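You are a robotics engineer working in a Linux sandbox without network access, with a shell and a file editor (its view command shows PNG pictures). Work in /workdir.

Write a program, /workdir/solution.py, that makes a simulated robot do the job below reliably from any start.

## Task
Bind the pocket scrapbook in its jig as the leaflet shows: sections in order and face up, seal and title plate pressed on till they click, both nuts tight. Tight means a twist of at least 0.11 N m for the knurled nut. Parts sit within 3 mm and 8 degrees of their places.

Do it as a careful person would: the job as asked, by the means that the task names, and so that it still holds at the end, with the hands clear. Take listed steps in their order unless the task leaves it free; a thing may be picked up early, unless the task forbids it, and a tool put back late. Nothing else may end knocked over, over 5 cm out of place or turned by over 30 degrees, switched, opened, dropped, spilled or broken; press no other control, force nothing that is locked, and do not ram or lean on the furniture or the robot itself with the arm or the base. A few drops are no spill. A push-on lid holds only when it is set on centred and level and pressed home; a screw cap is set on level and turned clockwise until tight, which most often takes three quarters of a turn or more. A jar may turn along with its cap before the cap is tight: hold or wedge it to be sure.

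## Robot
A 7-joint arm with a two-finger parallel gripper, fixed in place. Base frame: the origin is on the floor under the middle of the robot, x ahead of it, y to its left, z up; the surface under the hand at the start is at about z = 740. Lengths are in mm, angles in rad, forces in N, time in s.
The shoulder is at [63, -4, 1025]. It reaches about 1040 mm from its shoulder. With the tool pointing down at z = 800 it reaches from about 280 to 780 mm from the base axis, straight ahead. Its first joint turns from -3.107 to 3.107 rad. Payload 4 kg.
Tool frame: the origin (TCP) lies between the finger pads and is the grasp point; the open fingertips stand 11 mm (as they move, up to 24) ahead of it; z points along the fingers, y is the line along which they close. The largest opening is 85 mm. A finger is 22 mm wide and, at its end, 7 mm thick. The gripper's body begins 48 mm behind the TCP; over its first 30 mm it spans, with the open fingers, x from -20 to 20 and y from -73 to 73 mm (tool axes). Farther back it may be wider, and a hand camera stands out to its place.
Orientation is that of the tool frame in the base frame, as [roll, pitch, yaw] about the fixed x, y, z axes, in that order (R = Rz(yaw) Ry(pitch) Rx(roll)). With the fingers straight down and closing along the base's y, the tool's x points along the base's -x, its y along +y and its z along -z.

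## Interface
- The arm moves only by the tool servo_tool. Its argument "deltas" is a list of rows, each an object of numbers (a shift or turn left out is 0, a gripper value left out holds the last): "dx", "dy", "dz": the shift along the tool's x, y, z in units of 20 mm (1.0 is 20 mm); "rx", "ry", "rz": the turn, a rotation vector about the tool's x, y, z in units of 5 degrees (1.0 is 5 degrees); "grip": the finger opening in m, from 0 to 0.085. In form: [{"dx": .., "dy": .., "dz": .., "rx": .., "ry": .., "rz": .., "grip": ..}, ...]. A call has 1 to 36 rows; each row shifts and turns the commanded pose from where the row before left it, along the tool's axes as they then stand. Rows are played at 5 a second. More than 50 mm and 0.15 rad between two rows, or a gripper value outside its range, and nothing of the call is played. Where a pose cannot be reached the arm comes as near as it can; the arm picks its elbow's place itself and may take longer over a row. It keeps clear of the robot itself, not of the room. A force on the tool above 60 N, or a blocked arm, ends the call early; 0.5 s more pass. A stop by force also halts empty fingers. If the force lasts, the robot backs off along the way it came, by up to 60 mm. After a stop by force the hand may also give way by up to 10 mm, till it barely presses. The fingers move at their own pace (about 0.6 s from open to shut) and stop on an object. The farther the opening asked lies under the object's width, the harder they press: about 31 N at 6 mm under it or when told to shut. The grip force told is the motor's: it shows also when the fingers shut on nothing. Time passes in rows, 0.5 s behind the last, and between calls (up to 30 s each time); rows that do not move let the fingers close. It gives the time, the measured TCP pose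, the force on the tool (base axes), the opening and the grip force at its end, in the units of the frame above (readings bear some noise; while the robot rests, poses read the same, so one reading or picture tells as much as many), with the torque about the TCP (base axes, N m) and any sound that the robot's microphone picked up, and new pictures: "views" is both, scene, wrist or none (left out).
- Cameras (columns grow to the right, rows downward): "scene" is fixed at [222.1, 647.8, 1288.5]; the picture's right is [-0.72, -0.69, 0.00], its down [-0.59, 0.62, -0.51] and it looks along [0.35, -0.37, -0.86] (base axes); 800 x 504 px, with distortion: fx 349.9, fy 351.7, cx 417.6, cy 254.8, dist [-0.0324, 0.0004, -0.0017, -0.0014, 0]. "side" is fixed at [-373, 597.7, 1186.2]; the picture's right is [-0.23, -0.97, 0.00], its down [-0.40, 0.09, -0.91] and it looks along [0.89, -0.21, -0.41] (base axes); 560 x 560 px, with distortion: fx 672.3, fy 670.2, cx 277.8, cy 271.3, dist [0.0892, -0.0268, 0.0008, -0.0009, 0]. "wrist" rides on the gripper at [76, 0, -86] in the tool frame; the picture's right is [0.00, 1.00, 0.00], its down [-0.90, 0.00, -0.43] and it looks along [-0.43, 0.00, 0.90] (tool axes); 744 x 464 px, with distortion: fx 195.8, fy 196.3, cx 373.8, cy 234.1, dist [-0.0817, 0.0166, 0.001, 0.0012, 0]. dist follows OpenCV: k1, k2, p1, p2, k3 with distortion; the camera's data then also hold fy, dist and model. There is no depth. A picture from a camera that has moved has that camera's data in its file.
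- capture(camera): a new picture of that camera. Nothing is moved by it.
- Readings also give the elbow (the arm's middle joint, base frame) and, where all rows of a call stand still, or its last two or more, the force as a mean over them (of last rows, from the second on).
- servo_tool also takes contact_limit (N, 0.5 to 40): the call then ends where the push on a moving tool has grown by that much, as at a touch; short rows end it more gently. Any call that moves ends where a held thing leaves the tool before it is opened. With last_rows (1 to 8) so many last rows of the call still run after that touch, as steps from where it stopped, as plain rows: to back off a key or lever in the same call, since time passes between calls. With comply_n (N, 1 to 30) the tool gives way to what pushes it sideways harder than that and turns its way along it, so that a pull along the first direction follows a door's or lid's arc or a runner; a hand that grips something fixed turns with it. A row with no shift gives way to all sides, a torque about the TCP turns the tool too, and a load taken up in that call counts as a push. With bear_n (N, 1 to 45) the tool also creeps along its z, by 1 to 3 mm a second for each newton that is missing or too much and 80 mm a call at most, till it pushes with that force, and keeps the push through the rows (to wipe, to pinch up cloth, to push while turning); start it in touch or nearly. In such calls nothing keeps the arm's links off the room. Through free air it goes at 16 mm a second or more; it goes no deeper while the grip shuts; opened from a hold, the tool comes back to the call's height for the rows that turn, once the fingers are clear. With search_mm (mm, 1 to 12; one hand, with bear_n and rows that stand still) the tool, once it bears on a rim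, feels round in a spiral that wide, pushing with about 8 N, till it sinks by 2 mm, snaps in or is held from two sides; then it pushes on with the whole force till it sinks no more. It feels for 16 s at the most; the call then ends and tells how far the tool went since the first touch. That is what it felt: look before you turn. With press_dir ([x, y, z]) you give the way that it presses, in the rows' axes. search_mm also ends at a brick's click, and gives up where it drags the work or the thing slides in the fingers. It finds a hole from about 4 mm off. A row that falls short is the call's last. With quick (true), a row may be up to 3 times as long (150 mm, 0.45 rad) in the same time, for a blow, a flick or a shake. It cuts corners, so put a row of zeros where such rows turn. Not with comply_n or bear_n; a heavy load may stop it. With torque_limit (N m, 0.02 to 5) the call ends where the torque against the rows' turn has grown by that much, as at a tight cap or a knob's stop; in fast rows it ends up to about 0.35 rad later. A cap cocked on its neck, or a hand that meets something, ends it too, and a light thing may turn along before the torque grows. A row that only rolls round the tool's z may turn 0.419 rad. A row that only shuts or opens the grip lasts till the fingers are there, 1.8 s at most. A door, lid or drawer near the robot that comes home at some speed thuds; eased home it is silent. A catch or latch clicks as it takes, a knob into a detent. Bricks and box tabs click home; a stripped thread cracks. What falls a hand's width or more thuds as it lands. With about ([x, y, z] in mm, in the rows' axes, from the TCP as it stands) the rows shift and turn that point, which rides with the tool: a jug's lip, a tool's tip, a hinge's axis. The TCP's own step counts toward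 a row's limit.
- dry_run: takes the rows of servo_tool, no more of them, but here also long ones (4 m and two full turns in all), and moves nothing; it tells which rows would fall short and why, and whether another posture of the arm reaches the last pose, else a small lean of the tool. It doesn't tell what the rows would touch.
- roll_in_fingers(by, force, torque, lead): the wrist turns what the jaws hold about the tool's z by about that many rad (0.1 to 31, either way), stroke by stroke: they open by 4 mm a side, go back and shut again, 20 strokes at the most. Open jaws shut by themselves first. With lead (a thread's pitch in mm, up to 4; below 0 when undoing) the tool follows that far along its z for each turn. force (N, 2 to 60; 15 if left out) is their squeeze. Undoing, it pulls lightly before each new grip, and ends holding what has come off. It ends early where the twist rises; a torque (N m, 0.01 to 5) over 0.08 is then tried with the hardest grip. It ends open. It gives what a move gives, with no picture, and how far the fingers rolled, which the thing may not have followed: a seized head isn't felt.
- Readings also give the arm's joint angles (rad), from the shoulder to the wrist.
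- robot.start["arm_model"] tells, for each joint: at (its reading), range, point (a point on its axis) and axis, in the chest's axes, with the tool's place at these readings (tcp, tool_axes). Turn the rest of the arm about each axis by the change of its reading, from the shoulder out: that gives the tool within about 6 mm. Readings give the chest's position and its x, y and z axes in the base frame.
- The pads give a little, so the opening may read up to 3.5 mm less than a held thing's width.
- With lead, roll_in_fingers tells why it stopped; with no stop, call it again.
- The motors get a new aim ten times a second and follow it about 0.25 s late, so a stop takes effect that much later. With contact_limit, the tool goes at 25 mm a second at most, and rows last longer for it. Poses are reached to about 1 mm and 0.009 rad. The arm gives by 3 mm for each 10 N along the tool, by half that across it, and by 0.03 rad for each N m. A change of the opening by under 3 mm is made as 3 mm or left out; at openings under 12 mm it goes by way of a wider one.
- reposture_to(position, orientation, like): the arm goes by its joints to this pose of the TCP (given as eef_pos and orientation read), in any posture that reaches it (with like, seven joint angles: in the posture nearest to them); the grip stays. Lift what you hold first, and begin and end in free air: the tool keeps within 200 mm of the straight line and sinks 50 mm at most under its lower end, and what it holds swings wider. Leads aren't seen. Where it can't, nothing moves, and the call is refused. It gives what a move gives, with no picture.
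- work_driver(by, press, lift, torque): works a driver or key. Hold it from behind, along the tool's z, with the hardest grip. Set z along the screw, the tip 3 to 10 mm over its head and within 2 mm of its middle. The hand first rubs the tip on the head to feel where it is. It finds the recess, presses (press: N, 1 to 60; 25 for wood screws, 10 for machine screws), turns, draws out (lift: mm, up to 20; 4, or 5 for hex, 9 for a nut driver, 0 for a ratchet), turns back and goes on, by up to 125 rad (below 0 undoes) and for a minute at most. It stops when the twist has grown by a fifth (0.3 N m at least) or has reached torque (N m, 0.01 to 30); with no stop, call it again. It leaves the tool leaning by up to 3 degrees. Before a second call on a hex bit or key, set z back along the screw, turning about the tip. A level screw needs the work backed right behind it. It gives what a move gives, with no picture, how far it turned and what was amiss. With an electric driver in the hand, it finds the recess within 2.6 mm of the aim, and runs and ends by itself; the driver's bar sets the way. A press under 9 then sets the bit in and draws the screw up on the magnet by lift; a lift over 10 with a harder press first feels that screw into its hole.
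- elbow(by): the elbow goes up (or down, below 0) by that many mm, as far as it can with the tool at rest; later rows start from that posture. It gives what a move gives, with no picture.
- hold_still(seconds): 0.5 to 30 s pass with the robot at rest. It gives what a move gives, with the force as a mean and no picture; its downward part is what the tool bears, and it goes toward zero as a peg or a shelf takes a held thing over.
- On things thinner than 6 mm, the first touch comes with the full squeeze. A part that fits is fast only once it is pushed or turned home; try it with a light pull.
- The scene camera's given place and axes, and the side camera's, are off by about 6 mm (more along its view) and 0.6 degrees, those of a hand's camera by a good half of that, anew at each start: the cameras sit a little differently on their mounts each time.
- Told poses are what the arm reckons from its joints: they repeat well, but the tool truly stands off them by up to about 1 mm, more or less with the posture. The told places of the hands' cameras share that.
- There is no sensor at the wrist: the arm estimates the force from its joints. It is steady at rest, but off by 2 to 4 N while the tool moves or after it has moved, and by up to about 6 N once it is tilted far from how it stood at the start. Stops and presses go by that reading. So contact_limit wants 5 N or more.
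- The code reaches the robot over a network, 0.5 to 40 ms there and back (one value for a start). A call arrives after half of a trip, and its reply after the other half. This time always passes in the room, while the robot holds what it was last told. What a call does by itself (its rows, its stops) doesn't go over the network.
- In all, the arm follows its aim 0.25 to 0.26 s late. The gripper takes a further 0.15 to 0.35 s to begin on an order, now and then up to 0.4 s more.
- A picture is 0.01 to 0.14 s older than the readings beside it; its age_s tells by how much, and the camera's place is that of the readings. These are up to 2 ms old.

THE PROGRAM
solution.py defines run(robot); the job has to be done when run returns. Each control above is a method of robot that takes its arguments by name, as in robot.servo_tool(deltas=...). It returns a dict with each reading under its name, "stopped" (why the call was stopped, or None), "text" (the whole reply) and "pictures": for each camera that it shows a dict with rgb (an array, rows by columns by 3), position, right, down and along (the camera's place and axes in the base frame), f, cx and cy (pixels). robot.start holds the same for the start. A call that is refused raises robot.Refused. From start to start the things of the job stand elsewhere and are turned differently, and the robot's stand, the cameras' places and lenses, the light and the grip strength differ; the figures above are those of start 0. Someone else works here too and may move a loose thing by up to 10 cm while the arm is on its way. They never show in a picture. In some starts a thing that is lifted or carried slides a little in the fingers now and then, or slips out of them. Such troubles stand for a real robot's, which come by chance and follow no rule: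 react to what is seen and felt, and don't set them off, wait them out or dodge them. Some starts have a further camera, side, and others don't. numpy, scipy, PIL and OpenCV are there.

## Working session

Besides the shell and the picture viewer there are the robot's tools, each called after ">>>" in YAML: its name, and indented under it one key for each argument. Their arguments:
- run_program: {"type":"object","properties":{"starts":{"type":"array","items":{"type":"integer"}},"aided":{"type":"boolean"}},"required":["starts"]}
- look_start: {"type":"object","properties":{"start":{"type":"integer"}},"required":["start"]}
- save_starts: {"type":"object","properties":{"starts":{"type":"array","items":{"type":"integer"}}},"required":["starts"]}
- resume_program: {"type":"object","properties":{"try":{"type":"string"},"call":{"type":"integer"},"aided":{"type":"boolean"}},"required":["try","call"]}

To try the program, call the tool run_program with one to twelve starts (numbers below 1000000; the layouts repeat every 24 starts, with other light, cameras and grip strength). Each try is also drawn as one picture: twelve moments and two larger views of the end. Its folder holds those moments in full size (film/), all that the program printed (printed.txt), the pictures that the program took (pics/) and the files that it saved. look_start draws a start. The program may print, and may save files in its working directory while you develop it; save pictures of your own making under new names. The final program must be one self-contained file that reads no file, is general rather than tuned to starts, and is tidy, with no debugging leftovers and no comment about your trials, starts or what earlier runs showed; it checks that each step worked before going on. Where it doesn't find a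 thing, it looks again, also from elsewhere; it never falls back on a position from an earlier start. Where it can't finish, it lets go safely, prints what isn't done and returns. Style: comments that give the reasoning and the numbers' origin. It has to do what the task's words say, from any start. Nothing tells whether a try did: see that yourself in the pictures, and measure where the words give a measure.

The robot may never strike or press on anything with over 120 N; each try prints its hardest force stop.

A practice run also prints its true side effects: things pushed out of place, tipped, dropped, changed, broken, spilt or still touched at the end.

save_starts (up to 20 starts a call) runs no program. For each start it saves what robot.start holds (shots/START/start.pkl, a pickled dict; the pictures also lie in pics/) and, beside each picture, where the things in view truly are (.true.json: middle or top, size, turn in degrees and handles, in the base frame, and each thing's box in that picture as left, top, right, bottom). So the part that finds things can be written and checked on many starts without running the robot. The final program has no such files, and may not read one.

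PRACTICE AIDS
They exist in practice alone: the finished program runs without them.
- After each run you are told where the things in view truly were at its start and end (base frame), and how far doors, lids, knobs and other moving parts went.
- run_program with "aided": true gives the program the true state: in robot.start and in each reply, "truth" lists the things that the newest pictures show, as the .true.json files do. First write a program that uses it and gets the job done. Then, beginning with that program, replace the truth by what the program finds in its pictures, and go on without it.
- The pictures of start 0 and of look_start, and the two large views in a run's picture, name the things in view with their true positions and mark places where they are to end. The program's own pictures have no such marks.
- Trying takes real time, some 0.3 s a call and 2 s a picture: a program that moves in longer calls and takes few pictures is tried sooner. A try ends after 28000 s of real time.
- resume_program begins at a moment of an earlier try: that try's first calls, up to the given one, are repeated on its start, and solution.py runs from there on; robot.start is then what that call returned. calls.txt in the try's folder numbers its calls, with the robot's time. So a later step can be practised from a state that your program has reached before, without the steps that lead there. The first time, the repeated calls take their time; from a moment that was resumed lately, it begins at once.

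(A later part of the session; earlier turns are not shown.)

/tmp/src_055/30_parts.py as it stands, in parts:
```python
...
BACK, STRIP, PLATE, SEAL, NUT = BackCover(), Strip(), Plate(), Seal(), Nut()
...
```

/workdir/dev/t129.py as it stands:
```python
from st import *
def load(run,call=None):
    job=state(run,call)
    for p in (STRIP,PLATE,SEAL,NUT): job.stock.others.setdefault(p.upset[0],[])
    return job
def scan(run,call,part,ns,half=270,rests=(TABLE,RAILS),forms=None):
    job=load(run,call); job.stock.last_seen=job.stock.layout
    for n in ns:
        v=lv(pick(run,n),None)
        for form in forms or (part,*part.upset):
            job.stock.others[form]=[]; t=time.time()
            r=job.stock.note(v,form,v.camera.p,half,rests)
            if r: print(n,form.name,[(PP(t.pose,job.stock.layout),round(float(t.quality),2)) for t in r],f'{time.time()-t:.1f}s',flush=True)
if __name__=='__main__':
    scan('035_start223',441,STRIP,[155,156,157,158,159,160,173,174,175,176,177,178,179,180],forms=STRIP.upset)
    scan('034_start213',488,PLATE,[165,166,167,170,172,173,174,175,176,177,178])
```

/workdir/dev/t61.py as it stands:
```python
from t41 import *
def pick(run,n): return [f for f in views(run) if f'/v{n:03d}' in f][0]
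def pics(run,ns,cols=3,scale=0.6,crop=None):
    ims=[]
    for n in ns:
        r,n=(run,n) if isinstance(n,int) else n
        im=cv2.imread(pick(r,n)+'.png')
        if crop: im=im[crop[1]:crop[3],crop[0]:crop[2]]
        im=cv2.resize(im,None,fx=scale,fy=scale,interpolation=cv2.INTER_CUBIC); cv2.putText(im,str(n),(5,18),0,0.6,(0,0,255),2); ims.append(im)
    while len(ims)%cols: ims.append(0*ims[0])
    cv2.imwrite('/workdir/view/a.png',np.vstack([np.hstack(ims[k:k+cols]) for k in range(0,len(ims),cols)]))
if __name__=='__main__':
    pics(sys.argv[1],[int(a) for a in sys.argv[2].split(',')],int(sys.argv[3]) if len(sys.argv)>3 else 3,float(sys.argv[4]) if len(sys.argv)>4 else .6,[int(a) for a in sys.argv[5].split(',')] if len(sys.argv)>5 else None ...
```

```bash
cd /workdir; sed -n 1,30p runs/055_start250/log.txt | cut -c1-200; echo ...; awk '/== thread bus/{f=1} f' runs/055_start250/log.txt | cut -c1-190 | grep -v bookfit | head -120
```

```text
[0 c0 v0] == find_jig cpu 0
[8 c2 v1]   straighten swivel -0.08
[36 c17 v8] cal True [561.08 244.27 758.  ] -45.13 [ 3.16  1.04  3.78 -0.21  0.02  0.16]
[36 c17 v8] == lay_back_cover cpu 6
[42 c22 v10]   bookfit 2 [0.32 0.02] 0.1 sup 0.82 shown 0.94
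[46 c24 v11]   note back cover [('(-384.3,-55.6,744.4 y-169.3 t0.4)', 0.76)]
[58 c28 v12]   note back cover [('(-384.0,-55.9,744.2 y-169.2 t0.3)', 0.78)]
[60 c30 v13]   locate q 0.79 (-384.3,-55.9,743.6 y-169.4 t0.1) from (-384.0,-55.9,744.2 y-169.2 t0.3)
[61 c31 v13]  grasp back cover (-384.3,-55.9,743.6 y-169.4 t0.1) side 180 lean [ -0. -15.] roll -101 cover 37.1 open 85 at [-16.  -0.] doubt 4.5
[67 c34 v13]   grip 65 74.4 [-1.5, -0.3, -1.6]
[67 c35 v14]   hold [-1.15  0.27  0.27] [ 0.12 -0.57 -0.05] sup 0.81 0.81 op 74.4
[77 c42 v15]   bookfit 1 [-0.31 -0.37] -0.1 sup 0.71 shown 0.88
[81 c46 v16]   hold MOVED [-6.09  1.36 -7.46] [ 0.07 -0.07  5.09] sup 0.38 0.82 op 74.4
[81 c46 v16]   bookfit 1 [ 0.75 -0.16] -0.7 sup 0.77 shown 0.44
[84 c48 v16]   feel lay_back_cover True above goal 11.8 side [ 0.29 -0.37] F [-1.1, -2.7, -0.6]
[87 c51 v17]   hold [-6.09  1.36 -7.46] [ 0.07 -0.07  5.09] sup 0.81 0.81 op 74.4
[87 c51 v17]   bookfit 1 [ 0.1  -0.21] -0.4 sup 0.61 shown 0.44
[90 c53 v17]   feel lay_back_cover True above goal 11.3 side [-0.21  0.23] F [0.6, -1.3, -1.2]
[92 c56 v18]   hold [-6.09  1.36 -7.46] [ 0.07 -0.07  5.09] sup 0.82 0.83 op 74.4
[92 c56 v18]   bookfit 1 [0.32 0.08] -0.3 sup 0.62 shown 0.41
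[99 c62 v18]   offer [ 0.   -0.77  0.  ] (-13.6,-0.6,815.6 y175.3 t14.9) goal (-13.5,-0.9,807.4 y175.1 t14.9)
[100 c63 v18]   feel lay_back_cover True above goal 11.0 side [-0.07  0.77] F [0.9, 1.2, 1.1]
[103 c66 v19]   hold [-6.09  1.36 -7.46] [ 0.07 -0.07  5.09] sup 0.79 0.81 op 73.9
[103 c66 v19]   bookfit 1 [0.18 0.07] -0.4 sup 0.64 shown 0.39
[106 c69 v19]   offer [0.   0.77 0.  ] (-13.4,0.6,815.1 y174.8 t14.7) goal (-13.5,0.7,807.4 y175.1 t14.9)
[108 c70 v19]   feel lay_back_cover True above goal 11.2 side [0.14 0.09] F [0.0, -2.0, 0.6]
[110 c73 v20]   hold [-6.09  1.36 -7.46] [ 0.07 -0.07  5.09] sup 0.79 0.81 op 73.9
[110 c73 v20]   bookfit 1 [0.22 0.06] -0.3 sup 0.62 shown 0.43
[112 c74 v20]   offer [-0.77  0.    0.  ] (-14.4,0.1,815.3 y175.4 t15.1) goal (-14.3,-0.1,807.4 y175.1 t14.9)
[113 c75 v20]   feel lay_back_cover True above goal 10.0 side [-0.57  0.89] F [-0.2, -0.1, 0.7]
...
[350 c260 v81] == thread bus ticket section cpu 41
[454 c308 v105]   note bus ticket section [('(-212.6,19.8,755.3 y2.0 t0.8)', 0.94), ('(-300.9,19.4,756.1 y-1.0 t0.7)', 0.87)]
[459 c310 v106]   note bus ticket section [('(-212.6,19.8,755.3 y2.0 t0.8)', 0.94), ('(-212.2,-120.2,755.8 y0.6 t0.1)', 0.94), ('(-300.9,19.4,756.1 y-1.0 t0.7)', 0.87), ('(-279.5,-47.0,765.0
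[464 c312 v107]   note bus ticket section [('(-65.3,30.5,756.2 y-179.8 t24.1)', 0.92), ('(-212.6,19.8,755.3 y2.0 t0.8)', 0.94), ('(-300.9,19.4,756.1 y-1.0 t0.7)', 0.87), ('(-256.1,19.4,738.4
[470 c314 v108]   note bus ticket section [('(130.6,50.7,754.9 y2.7 t0.3)', 0.95), ('(-212.6,19.8,755.3 y2.0 t0.8)', 0.94)]
[475 c316 v109]   note bus ticket section [('(130.6,50.7,754.9 y2.7 t0.3)', 0.95)]
[480 c318 v110]   note bus ticket section [('(130.6,50.7,754.9 y2.7 t0.3)', 0.95), ('(306.7,52.7,755.1 y-1.3 t0.3)', 0.92), ('(256.1,52.1,745.0 y-0.5 t3.5)', 0.6)]
[486 c320 v111]   note bus ticket section [('(306.7,52.7,755.1 y-1.3 t0.3)', 0.92), ('(130.6,50.7,754.9 y2.7 t0.3)', 0.95), ('(182.7,51.5,753.9 y-176.9 t4.7)', 0.62)]
[486 c320 v111] SETBACK the bus ticket section is not in sight
[486 c320 v111]  recover NoneType (294.5,0.4,862.9 y90.1 t0.1) 0.0
[498 c328 v114]   note bus ticket section [('(-212.6,19.8,755.3 y2.0 t0.8)', 0.94), ('(-300.9,19.4,756.1 y-1.0 t0.7)', 0.87)]
[503 c330 v115]   note bus ticket section [('(-212.6,19.8,755.3 y2.0 t0.8)', 0.94), ('(-212.2,-120.2,755.8 y0.6 t0.1)', 0.94), ('(-300.9,19.4,756.1 y-1.0 t0.7)', 0.87)]
[508 c332 v116]   note bus ticket section [('(-65.1,30.5,756.1 y-179.8 t24.4)', 0.93), ('(-212.6,19.8,755.3 y2.0 t0.8)', 0.94), ('(-300.9,19.4,756.1 y-1.0 t0.7)', 0.87), ('(-256.1,19.4,738.4
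[515 c335 v117]   note bus ticket section [('(-65.2,30.2,755.1 y-179.9 t24.3)', 0.93)]
[519 c337 v118]   locate q 0.86 (-65.2,30.2,755.0 y-179.8 t25.9) from (-65.2,30.2,755.1 y-179.9 t24.3)
[519 c337 v118]  DRAG bus ticket section (-65.2,30.2,755.0 y-179.8 t25.9)
[529 c340 v118]   feel drag True above goal 19.2 side [0.51 0.37] F [1.4, -0.7, 1.2]
[532 c341 v118]   wiped [-35.4   35.31   0.  ] (-128.7,35.9,770.1 y78.4 t20.5) [1.0, -0.5, 9.3]
[538 c346 v119]   note bus ticket section [('(-65.3,30.5,756.3 y-179.9 t25.3)', 0.95), ('(-212.6,19.8,755.3 y2.0 t0.8)', 0.94), ('(-300.9,19.4,756.1 y-1.0 t0.7)', 0.87), ('(-271.4,13.0,754.0
[546 c348 v120]   note bus ticket section [('(-65.4,30.5,755.6 y-179.9 t25.2)', 0.95), ('(-144.5,15.4,751.5 y92.0 t8.5)', 0.54)]
[550 c350 v121]   locate q 0.91 (-65.5,30.6,755.6 y-180.0 t24.9) from (-65.4,30.5,755.6 y-179.9 t25.2)
[556 c353 v121]  grasp bus ticket section (-65.5,30.6,755.6 y-180.0 t24.9) side -90 lean [  8. -15.] roll 6 cover 1.7 open 67 at [  0. -42.] doubt 12.0
[560 c355 v121]   feel reach_down True above goal 8.6 side [-0.9   2.92] F [0.2, 1.1, -0.7]
[561 c356 v121]   reach_down True (-65.5,30.6,755.6 y-180.0 t24.9) over goal 1.3
[563 c357 v121] STOP stopped in row 1: the held thing left the tool; the commanded pose is now the measured one (-70.5,80.0,776.5 y83.6 t21.7) [-0.4, -0.5, 0.0] 44.0
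[563 c357 v121] SETBACK stopped in row 1: the held thing left the tool; the commanded pose is now the measured one
[563 c357 v121]  recover NoneType (-70.5,80.0,776.5 y83.6 t21.7) 44.0
[576 c367 v124]   note bus ticket section [('(-70.8,29.7,754.3 y-179.9 t21.3)', 0.95)]
[580 c369 v125]   locate q 0.87 (-70.9,29.6,754.2 y-179.9 t21.5) from (-70.8,29.7,754.3 y-179.9 t21.3)
[585 c372 v125]  grasp bus ticket section (-70.9,29.6,754.2 y-179.9 t21.5) side -90 lean [0. 0.] roll 11 cover 1.8 open 68 at [-0. 24.] doubt 13.0
[588 c374 v125]   feel reach_down True above goal 13.1 side [-3.58  3.19] F [-1.0, -2.0, -0.7]
[588 c374 v125]   reach_down False (-70.9,29.6,754.2 y-179.9 t21.5) over goal 2.0
[593 c378 v126]   note bus ticket section [('(-71.3,29.5,754.6 y-179.9 t22.0)', 0.95)]
[597 c380 v127]   locate q 0.82 (-71.0,29.5,754.4 y-179.9 t21.2) from (-71.3,29.5,754.6 y-179.9 t22.0)
[598 c381 v127]  grasp bus ticket section (-71.0,29.5,754.4 y-179.9 t21.2) side -90 lean [0. 0.] roll 11 cover 2.1 open 59 at [-0. 12.] doubt 12.6
[602 c383 v127]   feel reach_down True above goal 7.8 side [-1.3  1.7] F [1.3, -1.2, -0.7]
[603 c384 v127]   reach_down True (-71.0,29.5,754.4 y-179.9 t21.2) over goal 1.3
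[604 c385 v127]   grip 44 44.8 [-0.9, -0.1, -0.3]
[606 c386 v127]   grip 59 59.5 [-0.4, 0.2, -1.8]
[611 c390 v128]   note bus ticket section [('(-66.8,30.0,755.6 y-179.9 t23.7)', 0.95), ('(-154.5,-37.5,770.7 y-85.4 t6.3)', 0.54)]
[615 c392 v129]   locate q 0.89 (-66.8,29.9,755.4 y179.9 t23.9) from (-66.8,30.0,755.6 y-179.9 t23.7)
[615 c392 v129]  DRAG bus ticket section (-66.8,29.9,755.4 y179.9 t23.9)
[622 c394 v129]   feel drag True above goal 18.5 side [0.24 0.29] F [0.0, -1.6, 0.5]
[624 c395 v129]   wiped [ 0.08 25.    0.  ] (-99.0,47.9,772.0 y78.3 t0.2) [-2.3, -3.3, 5.6]
[629 c399 v130]   note bus ticket section [('(-212.6,19.8,755.3 y2.0 t0.8)', 0.94), ('(-300.9,19.4,756.1 y-1.0 t0.7)', 0.87), ('(-270.6,13.8,752.0 y-174.1 t18.7)', 0.6)]
[636 c401 v131]   note bus ticket section [('(-66.6,29.5,754.4 y-179.9 t24.2)', 0.96), ('(-212.6,19.8,755.3 y2.0 t0.8)', 0.94)]
[644 c403 v132]   note bus ticket section [('(-66.9,30.0,755.3 y-180.0 t23.8)', 0.96), ('(-144.4,14.8,748.2 y-91.1 t14.5)', 0.57)]
[648 c405 v133]   locate q 0.9 (-66.8,30.2,754.9 y-179.9 t23.5) from (-66.9,30.0,755.3 y-180.0 t23.8)
[648 c405 v133]  DRAG bus ticket section (-66.8,30.2,754.9 y-179.9 t23.5)
[656 c407 v133]   feel drag True above goal 18.8 side [0.04 0.49] F [-0.3, -0.1, 1.2]
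[659 c408 v133]   wiped [-50.     0.06   0.  ] (-115.3,-1.9,767.6 y78.5 t0.4) [3.1, 2.3, 6.9]
[664 c412 v134]   note bus ticket section [('(-238.4,11.0,755.7 y5.1 t1.1)', 0.9), ('(-326.4,6.3,755.4 y2.3 t0.3)', 0.76)]
[670 c414 v135]   note bus ticket section [('(-66.9,29.7,755.4 y180.0 t23.7)', 0.95), ('(-212.6,19.8,755.3 y2.0 t0.8)', 0.94), ('(-212.2,-120.2,755.8 y0.6 t0.1)', 0.94), ('(-12.0,-5.1,801.0 
[679 c416 v136]   note bus ticket section [('(-67.2,29.9,755.4 y-180.0 t23.4)', 0.95), ('(-157.8,-42.0,770.6 y-85.1 t6.9)', 0.56)]
[683 c418 v137]   locate q 0.89 (-67.2,30.0,755.1 y180.0 t23.4) from (-67.2,29.9,755.4 y-180.0 t23.4)
[688 c421 v137]  grasp bus ticket section (-67.2,30.0,755.1 y180.0 t23.4) side -90 lean [ 2. -3.] roll 9 cover 1.8 open 68 at [  0. -44.] doubt 21.4
[692 c423 v137]   feel reach_down True above goal 9.0 side [-2.18  2.51] F [-1.1, -1.4, 0.0]
[692 c424 v137]   reach_down True (-67.2,30.0,755.1 y180.0 t23.4) over goal 1.6
[694 c425 v137]   grip 44 44.0 [0.3, -1.0, 0.8]
[695 c426 v137]   grip 68 68.0 [0.8, -1.6, -3.2]
[701 c430 v138]   note bus ticket section [('(-71.9,30.1,754.7 y-179.4 t22.0)', 0.95)]
[705 c432 v139]   locate q 0.8 (-72.0,29.6,754.3 y-179.4 t21.3) from (-71.9,30.1,754.7 y-179.4 t22.0)
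[710 c435 v139]  grasp bus ticket section (-72.0,29.6,754.3 y-179.4 t21.3) side -90 lean [0. 0.] roll 11 cover 1.8 open 68 at [0. 0.] doubt 20.4
[713 c437 v139]   feel reach_down True above goal 9.7 side [-1.8   2.39] F [-1.3, -1.1, -0.2]
[713 c437 v139]   reach_down False (-72.0,29.6,754.3 y-179.4 t21.3) over goal -1.8
[718 c441 v140]   note bus ticket section [('(-72.4,29.8,755.2 y-179.3 t21.4)', 0.95)]
[722 c443 v141]   locate q 0.79 (-72.1,29.9,754.8 y-179.4 t21.5) from (-72.4,29.8,755.2 y-179.3 t21.4)
[724 c444 v141]  grasp bus ticket section (-72.1,29.9,754.8 y-179.4 t21.5) side -90 lean [0. 0.] roll 11 cover 2.3 open 68 at [-0. 24.] doubt 17.8
[727 c446 v141]   feel reach_down True above goal 9.7 side [-2.38  2.58] F [0.3, -0.5, -1.8]
[727 c446 v141]   reach_down False (-72.1,29.9,754.8 y-179.4 t21.5) over goal -1.5
[732 c450 v142]   note bus ticket section [('(-72.0,29.7,754.7 y-179.4 t21.8)', 0.95), ('(-157.8,-42.0,770.6 y-85.1 t6.9)', 0.56)]
[736 c452 v143]   locate q 0.89 (-71.9,29.8,754.2 y-179.4 t21.5) from (-72.0,29.7,754.7 y-179.4 t21.8)
[736 c452 v143]  DRAG bus ticket section (-71.9,29.8,754.2 y-179.4 t21.5)
[742 c454 v143]   feel drag True above goal 18.2 side [0.3  0.25] F [0.4, -1.8, -0.9]
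[748 c455 v143]   wiped [70.08 71.34  0.  ] (-88.1,129.1,764.1 y79.1 t0.0) [-6.2, -3.6, 9.6]
[754 c459 v144]   note bus ticket section []
[759 c461 v145]   note bus ticket section [('(19.9,177.0,762.2 y104.6 t15.4)', 0.58), ('(-142.2,184.3,752.6 y90.0 t3.9)', 0.53)]
[766 c463 v145]   elbow -0.38
[769 c465 v145]   elbow -0.55
[772 c468 v146]   note bus ticket section []
[782 c474 v147]   note bus ticket section [('(-238.4,11.0,755.7 y5.1 t1.1)', 0.9), ('(-73.1,43.6,754.2 y-178.1 t20.8)', 0.83)]
[789 c476 v148]   note bus ticket section [('(-73.4,43.6,754.6 y-178.1 t21.3)', 0.84)]
[792 c478 v149]   locate q 0.83 (-73.4,43.7,754.6 y-178.1 t21.4) from (-73.4,43.6,754.6 y-178.1 t21.3)
[794 c479 v149]  grasp bus ticket section (-73.4,43.7,754.6 y-178.1 t21.4) side -90 lean [0. 0.] roll 12 cover 2.1 open 68 at [0. 0.] doubt 15.8
[798 c481 v149]   feel reach_down True above goal 9.4 side [-1.68  1.96] F [1.8, -1.0, 0.3]
[798 c482 v149]   reach_down True (-73.4,43.7,754.6 y-178.1 t21.4) over goal 2.3
[800 c483 v149]   grip 44 44.0 [2.3, -0.2, -0.8]
[801 c484 v149]   grip 68 68.0 [2.0, -0.2, -0.9]
[802 c485 v149]   elbow 0.43
[806 c489 v150]   note bus ticket section [('(-73.7,43.7,754.7 y-178.2 t21.7)', 0.84), ('(-143.7,-23.8,768.1 y-177.2 t14.7)', 0.59)]
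[810 c491 v151]   locate q 0.83 (-73.6,43.7,754.5 y-178.1 t21.9) from (-73.7,43.7,754.7 y-178.2 t21.7)
[815 c494 v151]  grasp bus ticket section (-73.6,43.7,754.5 y-178.1 t21.9) side -90 lean [0. 0.] roll 12 cover 1.8 open 68 at [-0. 24.] doubt 16.4
[818 c496 v151]   feel reach_down True above goal 9.8 side [-2.42  2.14] F [-1.0, -1.7, -1.0]
[818 c496 v151]   reach_down False (-73.6,43.7,754.5 y-178.1 t21.9) over goal -1.6
[823 c500 v152]   note bus ticket section [('(-73.3,43.7,754.6 y-178.2 t20.9)', 0.84)]
[827 c501 v152] TOO LONG
[827 c501 v152] END cpu 225
```

```bash
cd /workdir; grep -n "== thread\|SETBACK\|recover\|STOP" runs/055_start250/log.txt | cut -c1-170 | head -20; awk '/== thread bus/{f=1} f' runs/055_start250/log.txt | cut -c1-230 | sed -n 1,22p; cd dev; python t61.py 055_start250 106,116,117,120,124,142 2 1.0
```

```text
35:[120 c81 v21] SETBACK the back cover doesn't go between the brackets
36:[120 c81 v21]  recover NoneType (-12.7,-0.9,824.2 y174.8 t15.1) 73.9
67:[254 c181 v55] == thread road map section cpu 36
81:[285 c208 v65] == thread marbled section cpu 38
95:[319 c235 v73] == thread ledger section cpu 39
109:[350 c260 v81] == thread bus ticket section cpu 41
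118:[486 c320 v111] SETBACK the bus ticket section is not in sight
119:[486 c320 v111]  recover NoneType (294.5,0.4,862.9 y90.1 t0.1) 0.0
135:[563 c357 v121] STOP stopped in row 1: the held thing left the tool; the commanded pose is now the measured one (-70.5,80.0,776.5 y83.6 t21.7) [-0.4, -0.5, 0.0] 44.0
136:[563 c357 v121] SETBACK stopped in row 1: the held thing left the tool; the commanded pose is now the measured one
137:[563 c357 v121]  recover NoneType (-70.5,80.0,776.5 y83.6 t21.7) 44.0
[350 c260 v81] == thread bus ticket section cpu 41
[350 c260 v81]   bookfit 2 [-0.2  -0.44] -0.0 sup 0.7 shown 0.98
[454 c308 v105]   note bus ticket section [('(-212.6,19.8,755.3 y2.0 t0.8)', 0.94), ('(-300.9,19.4,756.1 y-1.0 t0.7)', 0.87)]
[459 c310 v106]   note bus ticket section [('(-212.6,19.8,755.3 y2.0 t0.8)', 0.94), ('(-212.2,-120.2,755.8 y0.6 t0.1)', 0.94), ('(-300.9,19.4,756.1 y-1.0 t0.7)', 0.87), ('(-279.5,-47.0,765.0 y-91.1 t5.4)', 0.57)]
[464 c312 v107]   note bus ticket section [('(-65.3,30.5,756.2 y-179.8 t24.1)', 0.92), ('(-212.6,19.8,755.3 y2.0 t0.8)', 0.94), ('(-300.9,19.4,756.1 y-1.0 t0.7)', 0.87), ('(-256.1,19.4,738.4 y-179.1 t5.7)', 0.64)]
[470 c314 v108]   note bus ticket section [('(130.6,50.7,754.9 y2.7 t0.3)', 0.95), ('(-212.6,19.8,755.3 y2.0 t0.8)', 0.94)]
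[475 c316 v109]   note bus ticket section [('(130.6,50.7,754.9 y2.7 t0.3)', 0.95)]
[480 c318 v110]   note bus ticket section [('(130.6,50.7,754.9 y2.7 t0.3)', 0.95), ('(306.7,52.7,755.1 y-1.3 t0.3)', 0.92), ('(256.1,52.1,745.0 y-0.5 t3.5)', 0.6)]
[486 c320 v111]   note bus ticket section [('(306.7,52.7,755.1 y-1.3 t0.3)', 0.92), ('(130.6,50.7,754.9 y2.7 t0.3)', 0.95), ('(182.7,51.5,753.9 y-176.9 t4.7)', 0.62)]
[486 c320 v111] SETBACK the bus ticket section is not in sight
[486 c320 v111]  recover NoneType (294.5,0.4,862.9 y90.1 t0.1) 0.0
[496 c326 v113]   bookfit 2 [-0.09  0.23] -0.0 sup 0.69 shown 0.99
[498 c328 v114]   note bus ticket section [('(-212.6,19.8,755.3 y2.0 t0.8)', 0.94), ('(-300.9,19.4,756.1 y-1.0 t0.7)', 0.87)]
[503 c330 v115]   note bus ticket section [('(-212.6,19.8,755.3 y2.0 t0.8)', 0.94), ('(-212.2,-120.2,755.8 y0.6 t0.1)', 0.94), ('(-300.9,19.4,756.1 y-1.0 t0.7)', 0.87)]
[508 c332 v116]   note bus ticket section [('(-65.1,30.5,756.1 y-179.8 t24.4)', 0.93), ('(-212.6,19.8,755.3 y2.0 t0.8)', 0.94), ('(-300.9,19.4,756.1 y-1.0 t0.7)', 0.87), ('(-256.1,19.4,738.4 y-179.1 t5.7)', 0.64)]
[515 c335 v117]   note bus ticket section [('(-65.2,30.2,755.1 y-179.9 t24.3)', 0.93)]
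[519 c337 v118]   locate q 0.86 (-65.2,30.2,755.0 y-179.8 t25.9) from (-65.2,30.2,755.1 y-179.9 t24.3)
[519 c337 v118]  DRAG bus ticket section (-65.2,30.2,755.0 y-179.8 t25.9)
[529 c340 v118]   feel drag True above goal 19.2 side [0.51 0.37] F [1.4, -0.7, 1.2]
[532 c341 v118]   wiped [-35.4   35.31   0.  ] (-128.7,35.9,770.1 y78.4 t20.5) [1.0, -0.5, 9.3]
[538 c346 v119]   note bus ticket section [('(-65.3,30.5,756.3 y-179.9 t25.3)', 0.95), ('(-212.6,19.8,755.3 y2.0 t0.8)', 0.94), ('(-300.9,19.4,756.1 y-1.0 t0.7)', 0.87), ('(-271.4,13.0,754.0 y-173.5 t6.0)', 0.58)]
[546 c348 v120]   note bus ticket section [('(-65.4,30.5,755.6 y-179.9 t25.2)', 0.95), ('(-144.5,15.4,751.5 y92.0 t8.5)', 0.54)]
```

View /workdir/view/a.png

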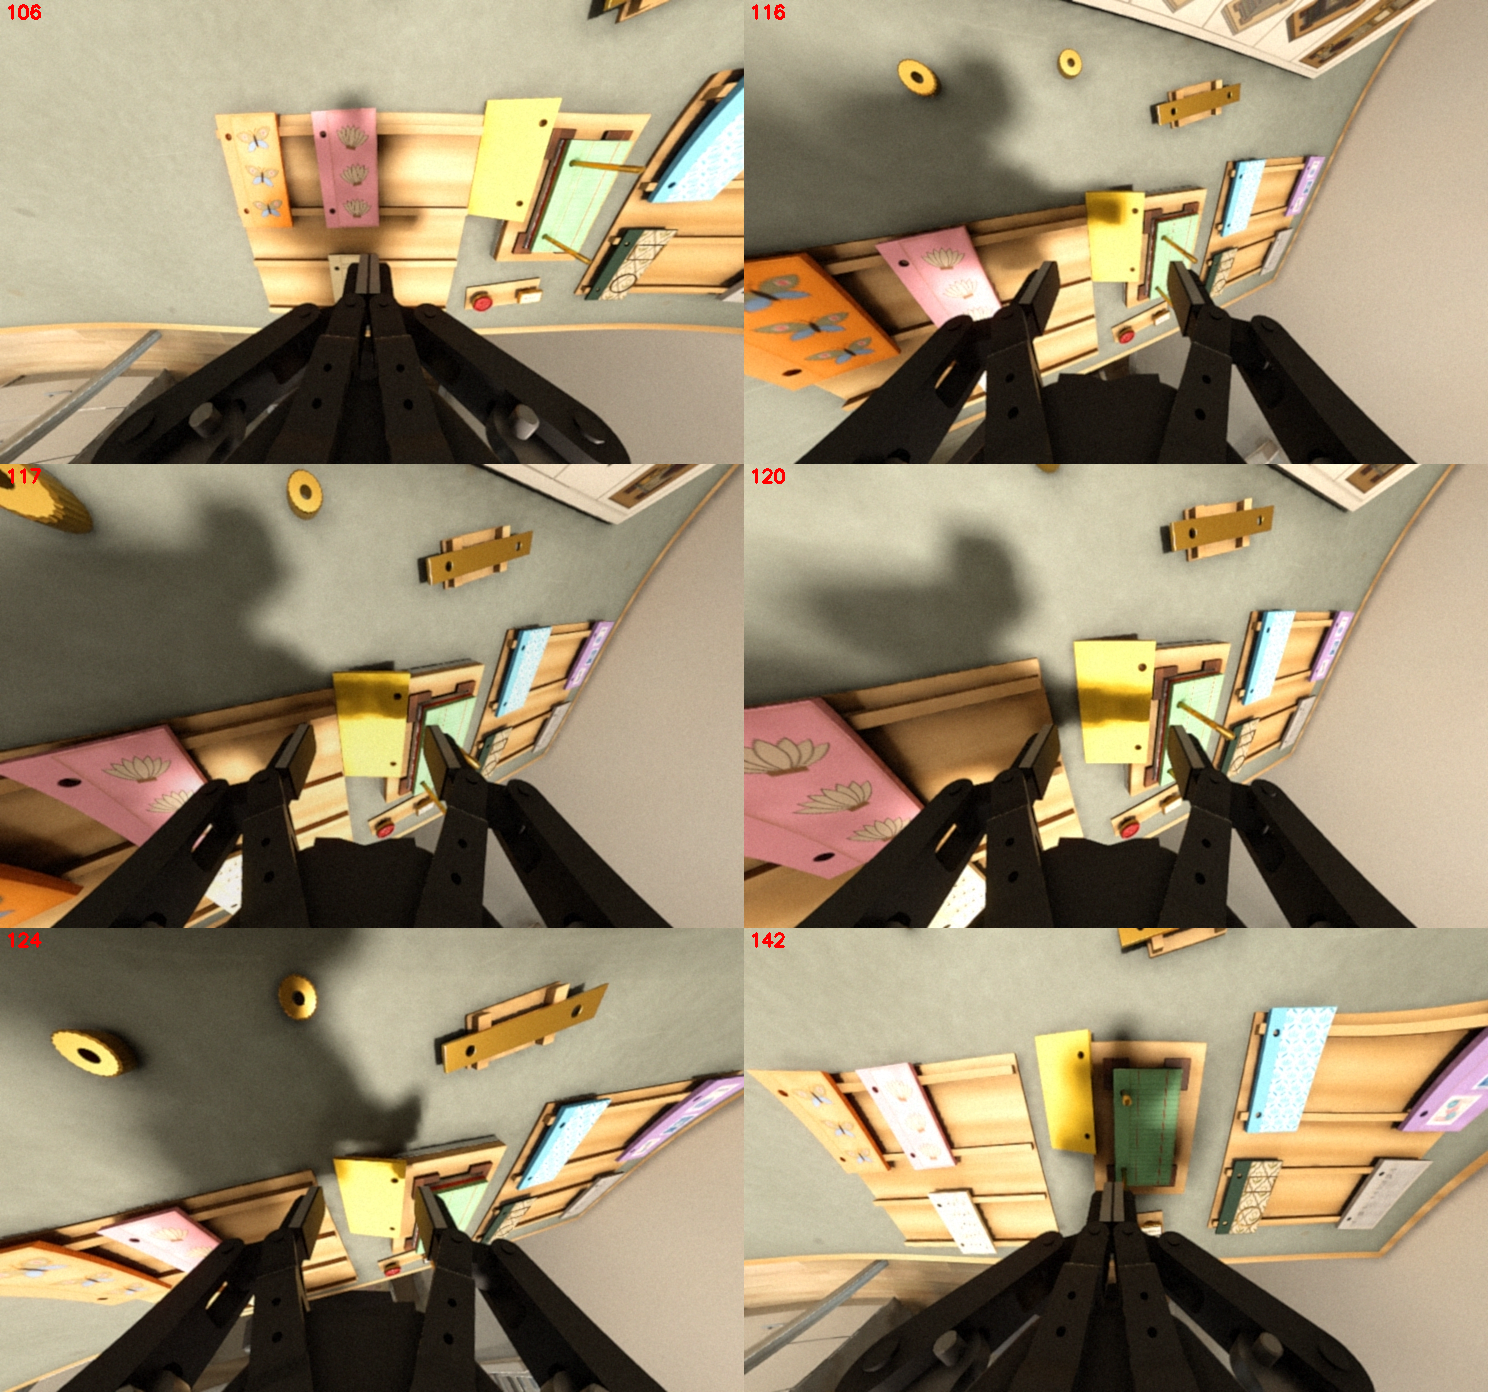

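```bash
cd /workdir; sed -n 31,109p runs/055_start250/log.txt | cut -c1-200 | grep -v bookfit; cd dev; python t61.py 055_start250 10,14,20,21,22,23,24,25,26 3 0.66
```

```text
[116 c78 v21]   hold [-6.09  1.36 -7.46] [ 0.07 -0.07  5.09] sup 0.78 0.82 op 73.9
[117 c79 v21]   offer [0.77 0.   0.  ] (-12.5,0.0,815.5 y174.8 t15.1) goal (-12.7,-0.1,807.4 y175.1 t14.9)
[119 c80 v21]   feel lay_back_cover True above goal 10.7 side [-0.06  0.47] F [1.3, -1.9, -1.0]
[120 c81 v21] SETBACK the back cover doesn't go between the brackets
[120 c81 v21]  recover NoneType (-12.7,-0.9,824.2 y174.8 t15.1) 73.9
[132 c89 v21]   feel put_down True above goal 5.1 side [0.37 0.16] F [0.7, 0.2, 3.0]
[134 c91 v21]  SET ASIDE at (-384.3,-55.9,743.6 y-169.4 t0.1)
[148 c102 v24]   note back cover [('(-385.7,-56.8,744.4 y-169.4 t0.2)', 0.79)]
[151 c104 v25]   locate q 0.79 (-386.1,-56.7,743.7 y-169.4 t0.1) from (-385.7,-56.8,744.4 y-169.4 t0.2)
[152 c105 v25]  grasp back cover (-386.1,-56.7,743.7 y-169.4 t0.1) side 180 lean [  0. -20.] roll -101 cover 37.8 open 85 at [-15.  -0.] doubt 4.2
[158 c109 v25]   grip 65 74.4 [0.6, 1.1, 2.7]
[158 c110 v26]   hold [-0.89  0.35  0.36] [ 0.03 -0.1  -0.24] sup 0.86 0.86 op 74.4
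[172 c121 v28]   hold MOVED [-2.37  0.    0.01] [-0.02 -0.22 -0.09] sup 0.82 0.85 op 74.4
[177 c124 v28]   feel lay_back_cover True above goal 6.6 side [-0.91  0.76] F [1.3, -0.9, -1.6]
[180 c129 v30] == new cpu 18
[228 c161 v45]   unclear ['(-212.8,19.6,755.8 y1.9 t0.9)', '(-300.8,19.6,756.0 y-0.9 t1.3)', '(-247.7,18.9,753.4 y178.6 t0.9)', '(-299.8,-11.3,761.2 y180.0 t1.2)', '(131.7,-88.3,756.4 y0.9 t1.6)', '(1
[246 c175 v52]   unclear ['(-140.3,-40.2,763.3 y-89.6 t1.0)']
[249 c177 v53]   unclear ['(-63.3,30.4,760.6 y179.7 t1.6)']
[251 c179 v54]   unclear ['(-140.3,-40.2,763.3 y-89.6 t1.0)']
[254 c181 v55]   note title plate [('(17.0,-133.4,756.0 y8.1 t0.0)', 0.83)]
[254 c181 v55]    road map section (218.0,51.8,756.3 y-1.4 t0.3) q 0.96 doubt 4.6 next 25.3 rival 18.8
[254 c181 v55]    marbled section (-300.5,-120.8,755.7 y0.7 t2.2) q 0.78 doubt 9.7 next 63.6 rival 36.8
[254 c181 v55]    ledger section (219.9,-88.1,755.8 y2.4 t0.6) q 0.94 doubt 4.3 next 45.4 rival 33.8
[254 c181 v55]    bus ticket section NONE
[254 c181 v55]    postage section (306.2,53.2,755.5 y-1.3 t0.7) q 0.91 doubt 4.1 next 54.3 rival 24.9
[254 c181 v55]    music section (-212.4,-120.3,756.4 y0.6 t0.2) q 0.92 doubt 5.2 next 21.4 rival 23.1
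[254 c181 v55]    blue patterned section (130.3,50.9,755.8 y2.6 t1.2) q 0.92 doubt 4.6 next 48.6 rival 36.4
[254 c181 v55]    moth section (-300.9,19.4,756.1 y-1.0 t0.7) q 0.87 doubt 6.6 next 55.8 rival 22.7
[254 c181 v55]    dictionary section (308.0,-87.1,755.8 y-1.4 t0.0) q 0.95 doubt 3.5 next 18.8 rival 18.6
[254 c181 v55]    shell section (-212.6,19.8,755.3 y2.0 t0.8) q 0.94 doubt 6.6 next 32.6 rival 22.2
[254 c181 v55]    front cover (131.2,-88.0,756.3 y0.9 t1.0) q 0.8 doubt 8.2 next 35.1 rival 26.0
[254 c181 v55]    tracks 19 bare 92 false [('(-63.3,30.4,760.6 y179.7 t1.6)', 0.6, 32), ('(-247.7,18.9,753.4 y178.6 t0.9)', 0.59, 22), ('(-299.8,-11.3,761.2 y180.0 t1.2)', 0.58, 28), ('(269.4,53.7,755
[254 c181 v55] == thread road map section cpu 36
[263 c189 v59]   locate q 0.84 (218.3,51.9,756.0 y-1.4 t0.0) from (218.5,51.9,756.6 y-1.4 t0.7)
[264 c190 v59]  grasp road map section (218.3,51.9,756.0 y-1.4 t0.0) side 90 lean [0. 0.] roll 33 cover 8.9 open 68 at [0. 0.] doubt 5.4
[268 c193 v59]   grip 44 54.1 [-0.4, 0.8, -2.2]
[268 c194 v60]   hold [-0.95  0.84 -0.17] [ 0.04  0.01 -0.23] sup 0.95 0.95 op 54.1
[275 c199 v62]   hold [-0.95  0.84 -0.17] [ 0.04  0.01 -0.23] sup 0.83 0.84 op 54.1
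[278 c201 v62]   feel slide_on False above goal 0.4 side [0.04 0.06] F [-0.1, -0.7, 0.5]
[278 c202 v63]   hold [-0.95  0.84 -0.17] [ 0.04  0.01 -0.23] sup 0.84 0.86 op 54.1
[281 c203 v63]   feel slide_on False above goal -0.4 side [-0.56  0.06] F [-0.1, 1.6, 2.9]
[285 c208 v65]   on_book [-0.61 -0.48  0.63] [-0.22  0.27  0.4 ] sup 0.88 q 0.83
[285 c208 v65] == thread marbled section cpu 38
[290 c212 v67]   locate q 0.7 (-300.6,-120.4,755.5 y1.0 t0.0) from (-300.6,-120.2,754.6 y1.1 t1.9)
[291 c213 v67]  grasp marbled section (-300.6,-120.4,755.5 y1.0 t0.0) side 90 lean [0. 0.] roll -15 cover 8.9 open 68 at [0. 0.] doubt 8.2
[294 c216 v67]   grip 44 54.1 [-0.7, -0.7, -1.0]
[294 c217 v68]   hold [-1.15 -0.14 -0.33] [-0.67 -0.21  0.12] sup 0.83 0.83 op 54.1
[305 c222 v70]   hold [-1.15 -0.14 -0.33] [-0.67 -0.21  0.12] sup 0.81 0.87 op 54.1
[313 c228 v70]   feel slide_on False above goal 0.1 side [-0.11 -0.46] F [-0.3, 0.5, 1.4]
[313 c229 v71]   hold [-1.15 -0.14 -0.33] [-0.67 -0.21  0.12] sup 0.75 0.83 op 54.1
[316 c230 v71]   feel slide_on False above goal 0.5 side [0.69 0.14] F [-0.8, -1.4, -0.4]
[319 c235 v73]   on_book [ 0.85  0.69 -0.75] [-0.64  2.03 -0.35] sup 0.74 q 0.63
[319 c235 v73] == thread ledger section cpu 39
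[324 c239 v75]   locate q 0.82 (219.9,-88.1,755.9 y2.6 t0.0) from (219.7,-88.1,755.6 y2.6 t0.5)
[325 c240 v75]  grasp ledger section (219.9,-88.1,755.9 y2.6 t0.0) side 90 lean [0. 0.] roll 45 cover 8.9 open 68 at [0. 0.] doubt 6.5
[329 c243 v75]   grip 44 54.1 [1.4, -1.5, 0.8]
[329 c244 v76]   hold [-0.66  0.36 -0.07] [-0.51  0.18 -0.24] sup 0.89 0.89 op 54.1
[338 c249 v78]   hold [-0.66  0.36 -0.07] [-0.51  0.18 -0.24] sup 0.84 0.89 op 54.1
[343 c253 v78]   feel slide_on False above goal -0.2 side [ 0.22 -0.06] F [-0.9, -1.5, 0.1]
[343 c254 v79]   hold [-0.66  0.36 -0.07] [-0.51  0.18 -0.24] sup 0.85 0.89 op 54.1
[346 c255 v79]   feel slide_on False above goal 0.2 side [ 0.22 -0.26] F [-0.5, -1.4, 0.8]
[350 c260 v81]   on_book [-0.47 -0.18  0.09] [-0.06  0.09  0.55] sup 0.82 q 0.75
[350 c260 v81] == thread bus ticket section cpu 41
```

View /workdir/view/a.png

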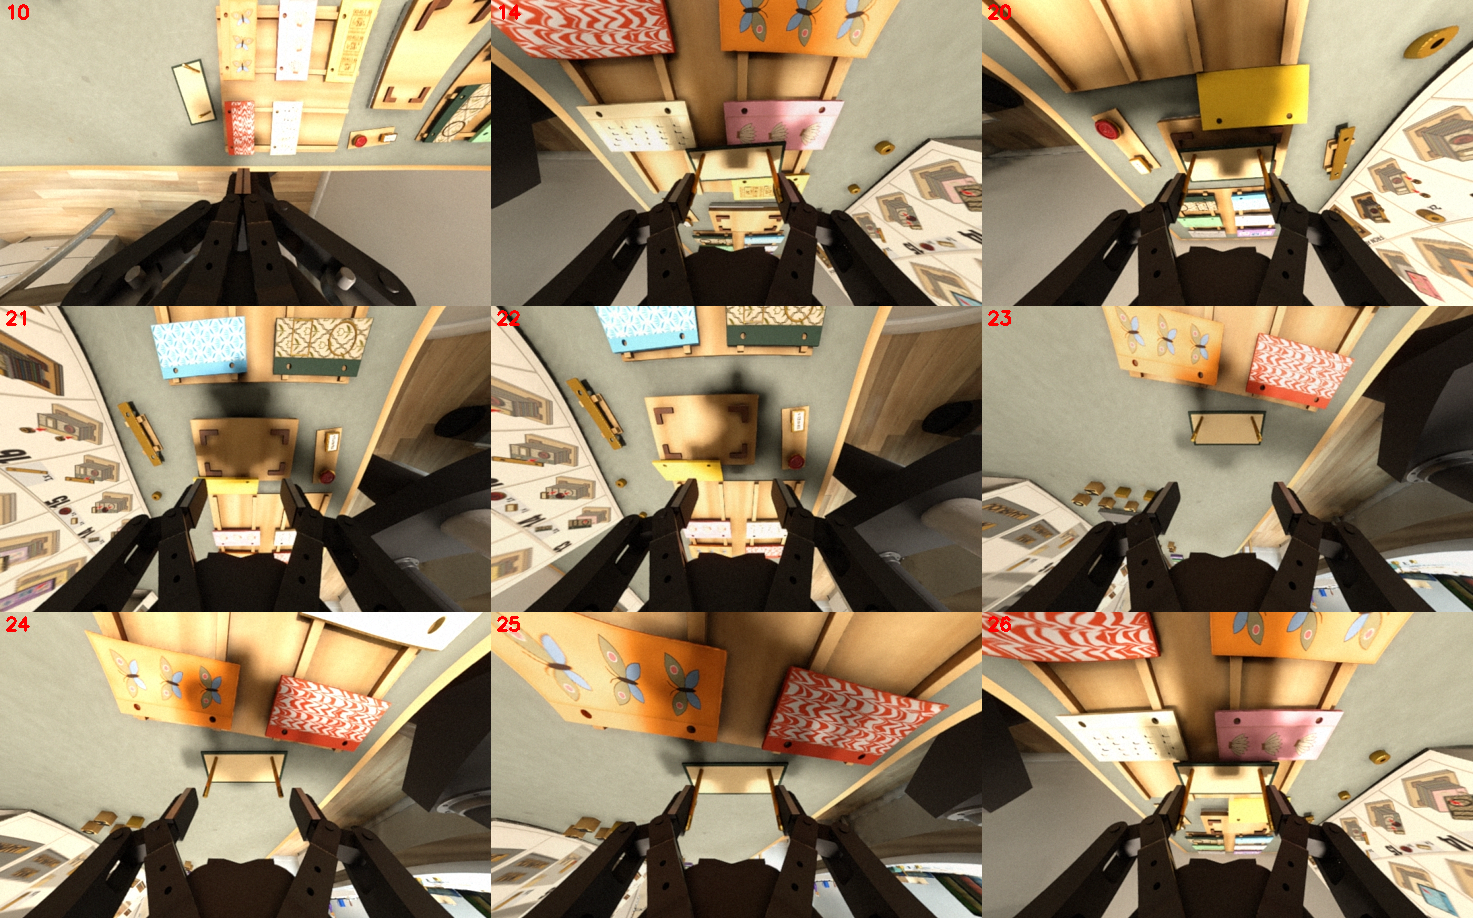

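```bash
cd /workdir; grep -n "CARRY_HEIGHT\|edges_alone\|hole_contrast\|best(" src/*.py | cut -c1-170; cd dev; python - <<'E'
from t129 import *
scan('035_start223',441,STRIP,[155,156,157,158,159,160,173,174,175,176,177,178,179,180],forms=STRIP.upset)
E
```

```text
src/30_parts.py:43:def best(fits):
src/30_parts.py:47:def hole_contrast(view, pose, x, y):
src/30_parts.py:117:        fit.edges_alone = outlined - 0.2
src/30_parts.py:121:        return best(self.fit(views, guess.spun(flip), FLAT if self.small else LYING) for flip in self.flips)
src/30_parts.py:132:        return best(self.fit(views, guess.spun(flip), ASKEW) for guess in self.hinged(pose) for flip in self.flips)
src/30_parts.py:146:            fit.quality = max(fit.quality, fit.edges_alone)
src/30_parts.py:183:        fit = best([self.fit(views, guess, sigma, (7, 5, 3, 2, 1.5))] + [self.fit(views, g, sigma, NEARBY) for g in guesses])
src/30_parts.py:185:            fit = best([fit, self.aslant(views, guess)])
src/30_parts.py:240:        pierced = max(np.abs(hole_contrast(view, pose, x, y)).max() for x, y, _ in POSTS)
src/30_parts.py:286:        return best(self.fit(views, guess.spun(flip), LYING, (8, 5, 3, 2, 1.5)) for flip in self.flips)
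src/30_parts.py:306:        return brassy * ramp(max(hole_contrast(view, pose, 0, y).mean() for y in POSTS[:, 1]), 0.0, -0.5)
src/30_parts.py:357:            fit.quality = fit.edges_alone = 0.0
src/30_parts.py:385:        return best(self.fit(views, guess.spun(angle), FLAT, NEARBY) for angle in 2 * half_turn(15))
src/30_parts.py:441:        return ramp(hole_contrast(view, pose, 0, 0).mean(), -0.1, -0.4) * ramp(rough, 0.14, 0.07) * ramp(apart, 0, 0.15)
src/30_parts.py:500:        return best(self.fit(views, guess @ Pose((aside, 0, 0), turn((0, roll, 0))), LYING)
src/60_job.py:6:CARRY_HEIGHT = JIG_TOP + 5  # only the book stands higher
src/60_job.py:53:        floor = np.maximum(self.book.height_at(points, 4) + SAG, CARRY_HEIGHT)
src/60_job.py:215:            track.pose, quality = fit.pose, max(fit.quality, fit.edges_alone)
156 brass strip on its edge [('(31.0,119.1,752.9 y-89.9 t0.0)', 0.98)] 4.2s
160 brass strip on its edge [('(182.3,21.9,768.5 y85.1 t0.0)', 0.44)] 4.3s
176 brass strip on its edge [('(27.2,118.7,752.5 y89.3 t0.0)', 0.79)] 4.3s
180 brass strip on its edge [('(28.3,118.7,754.8 y-89.9 t0.0)', 0.87)] 4.8s
```

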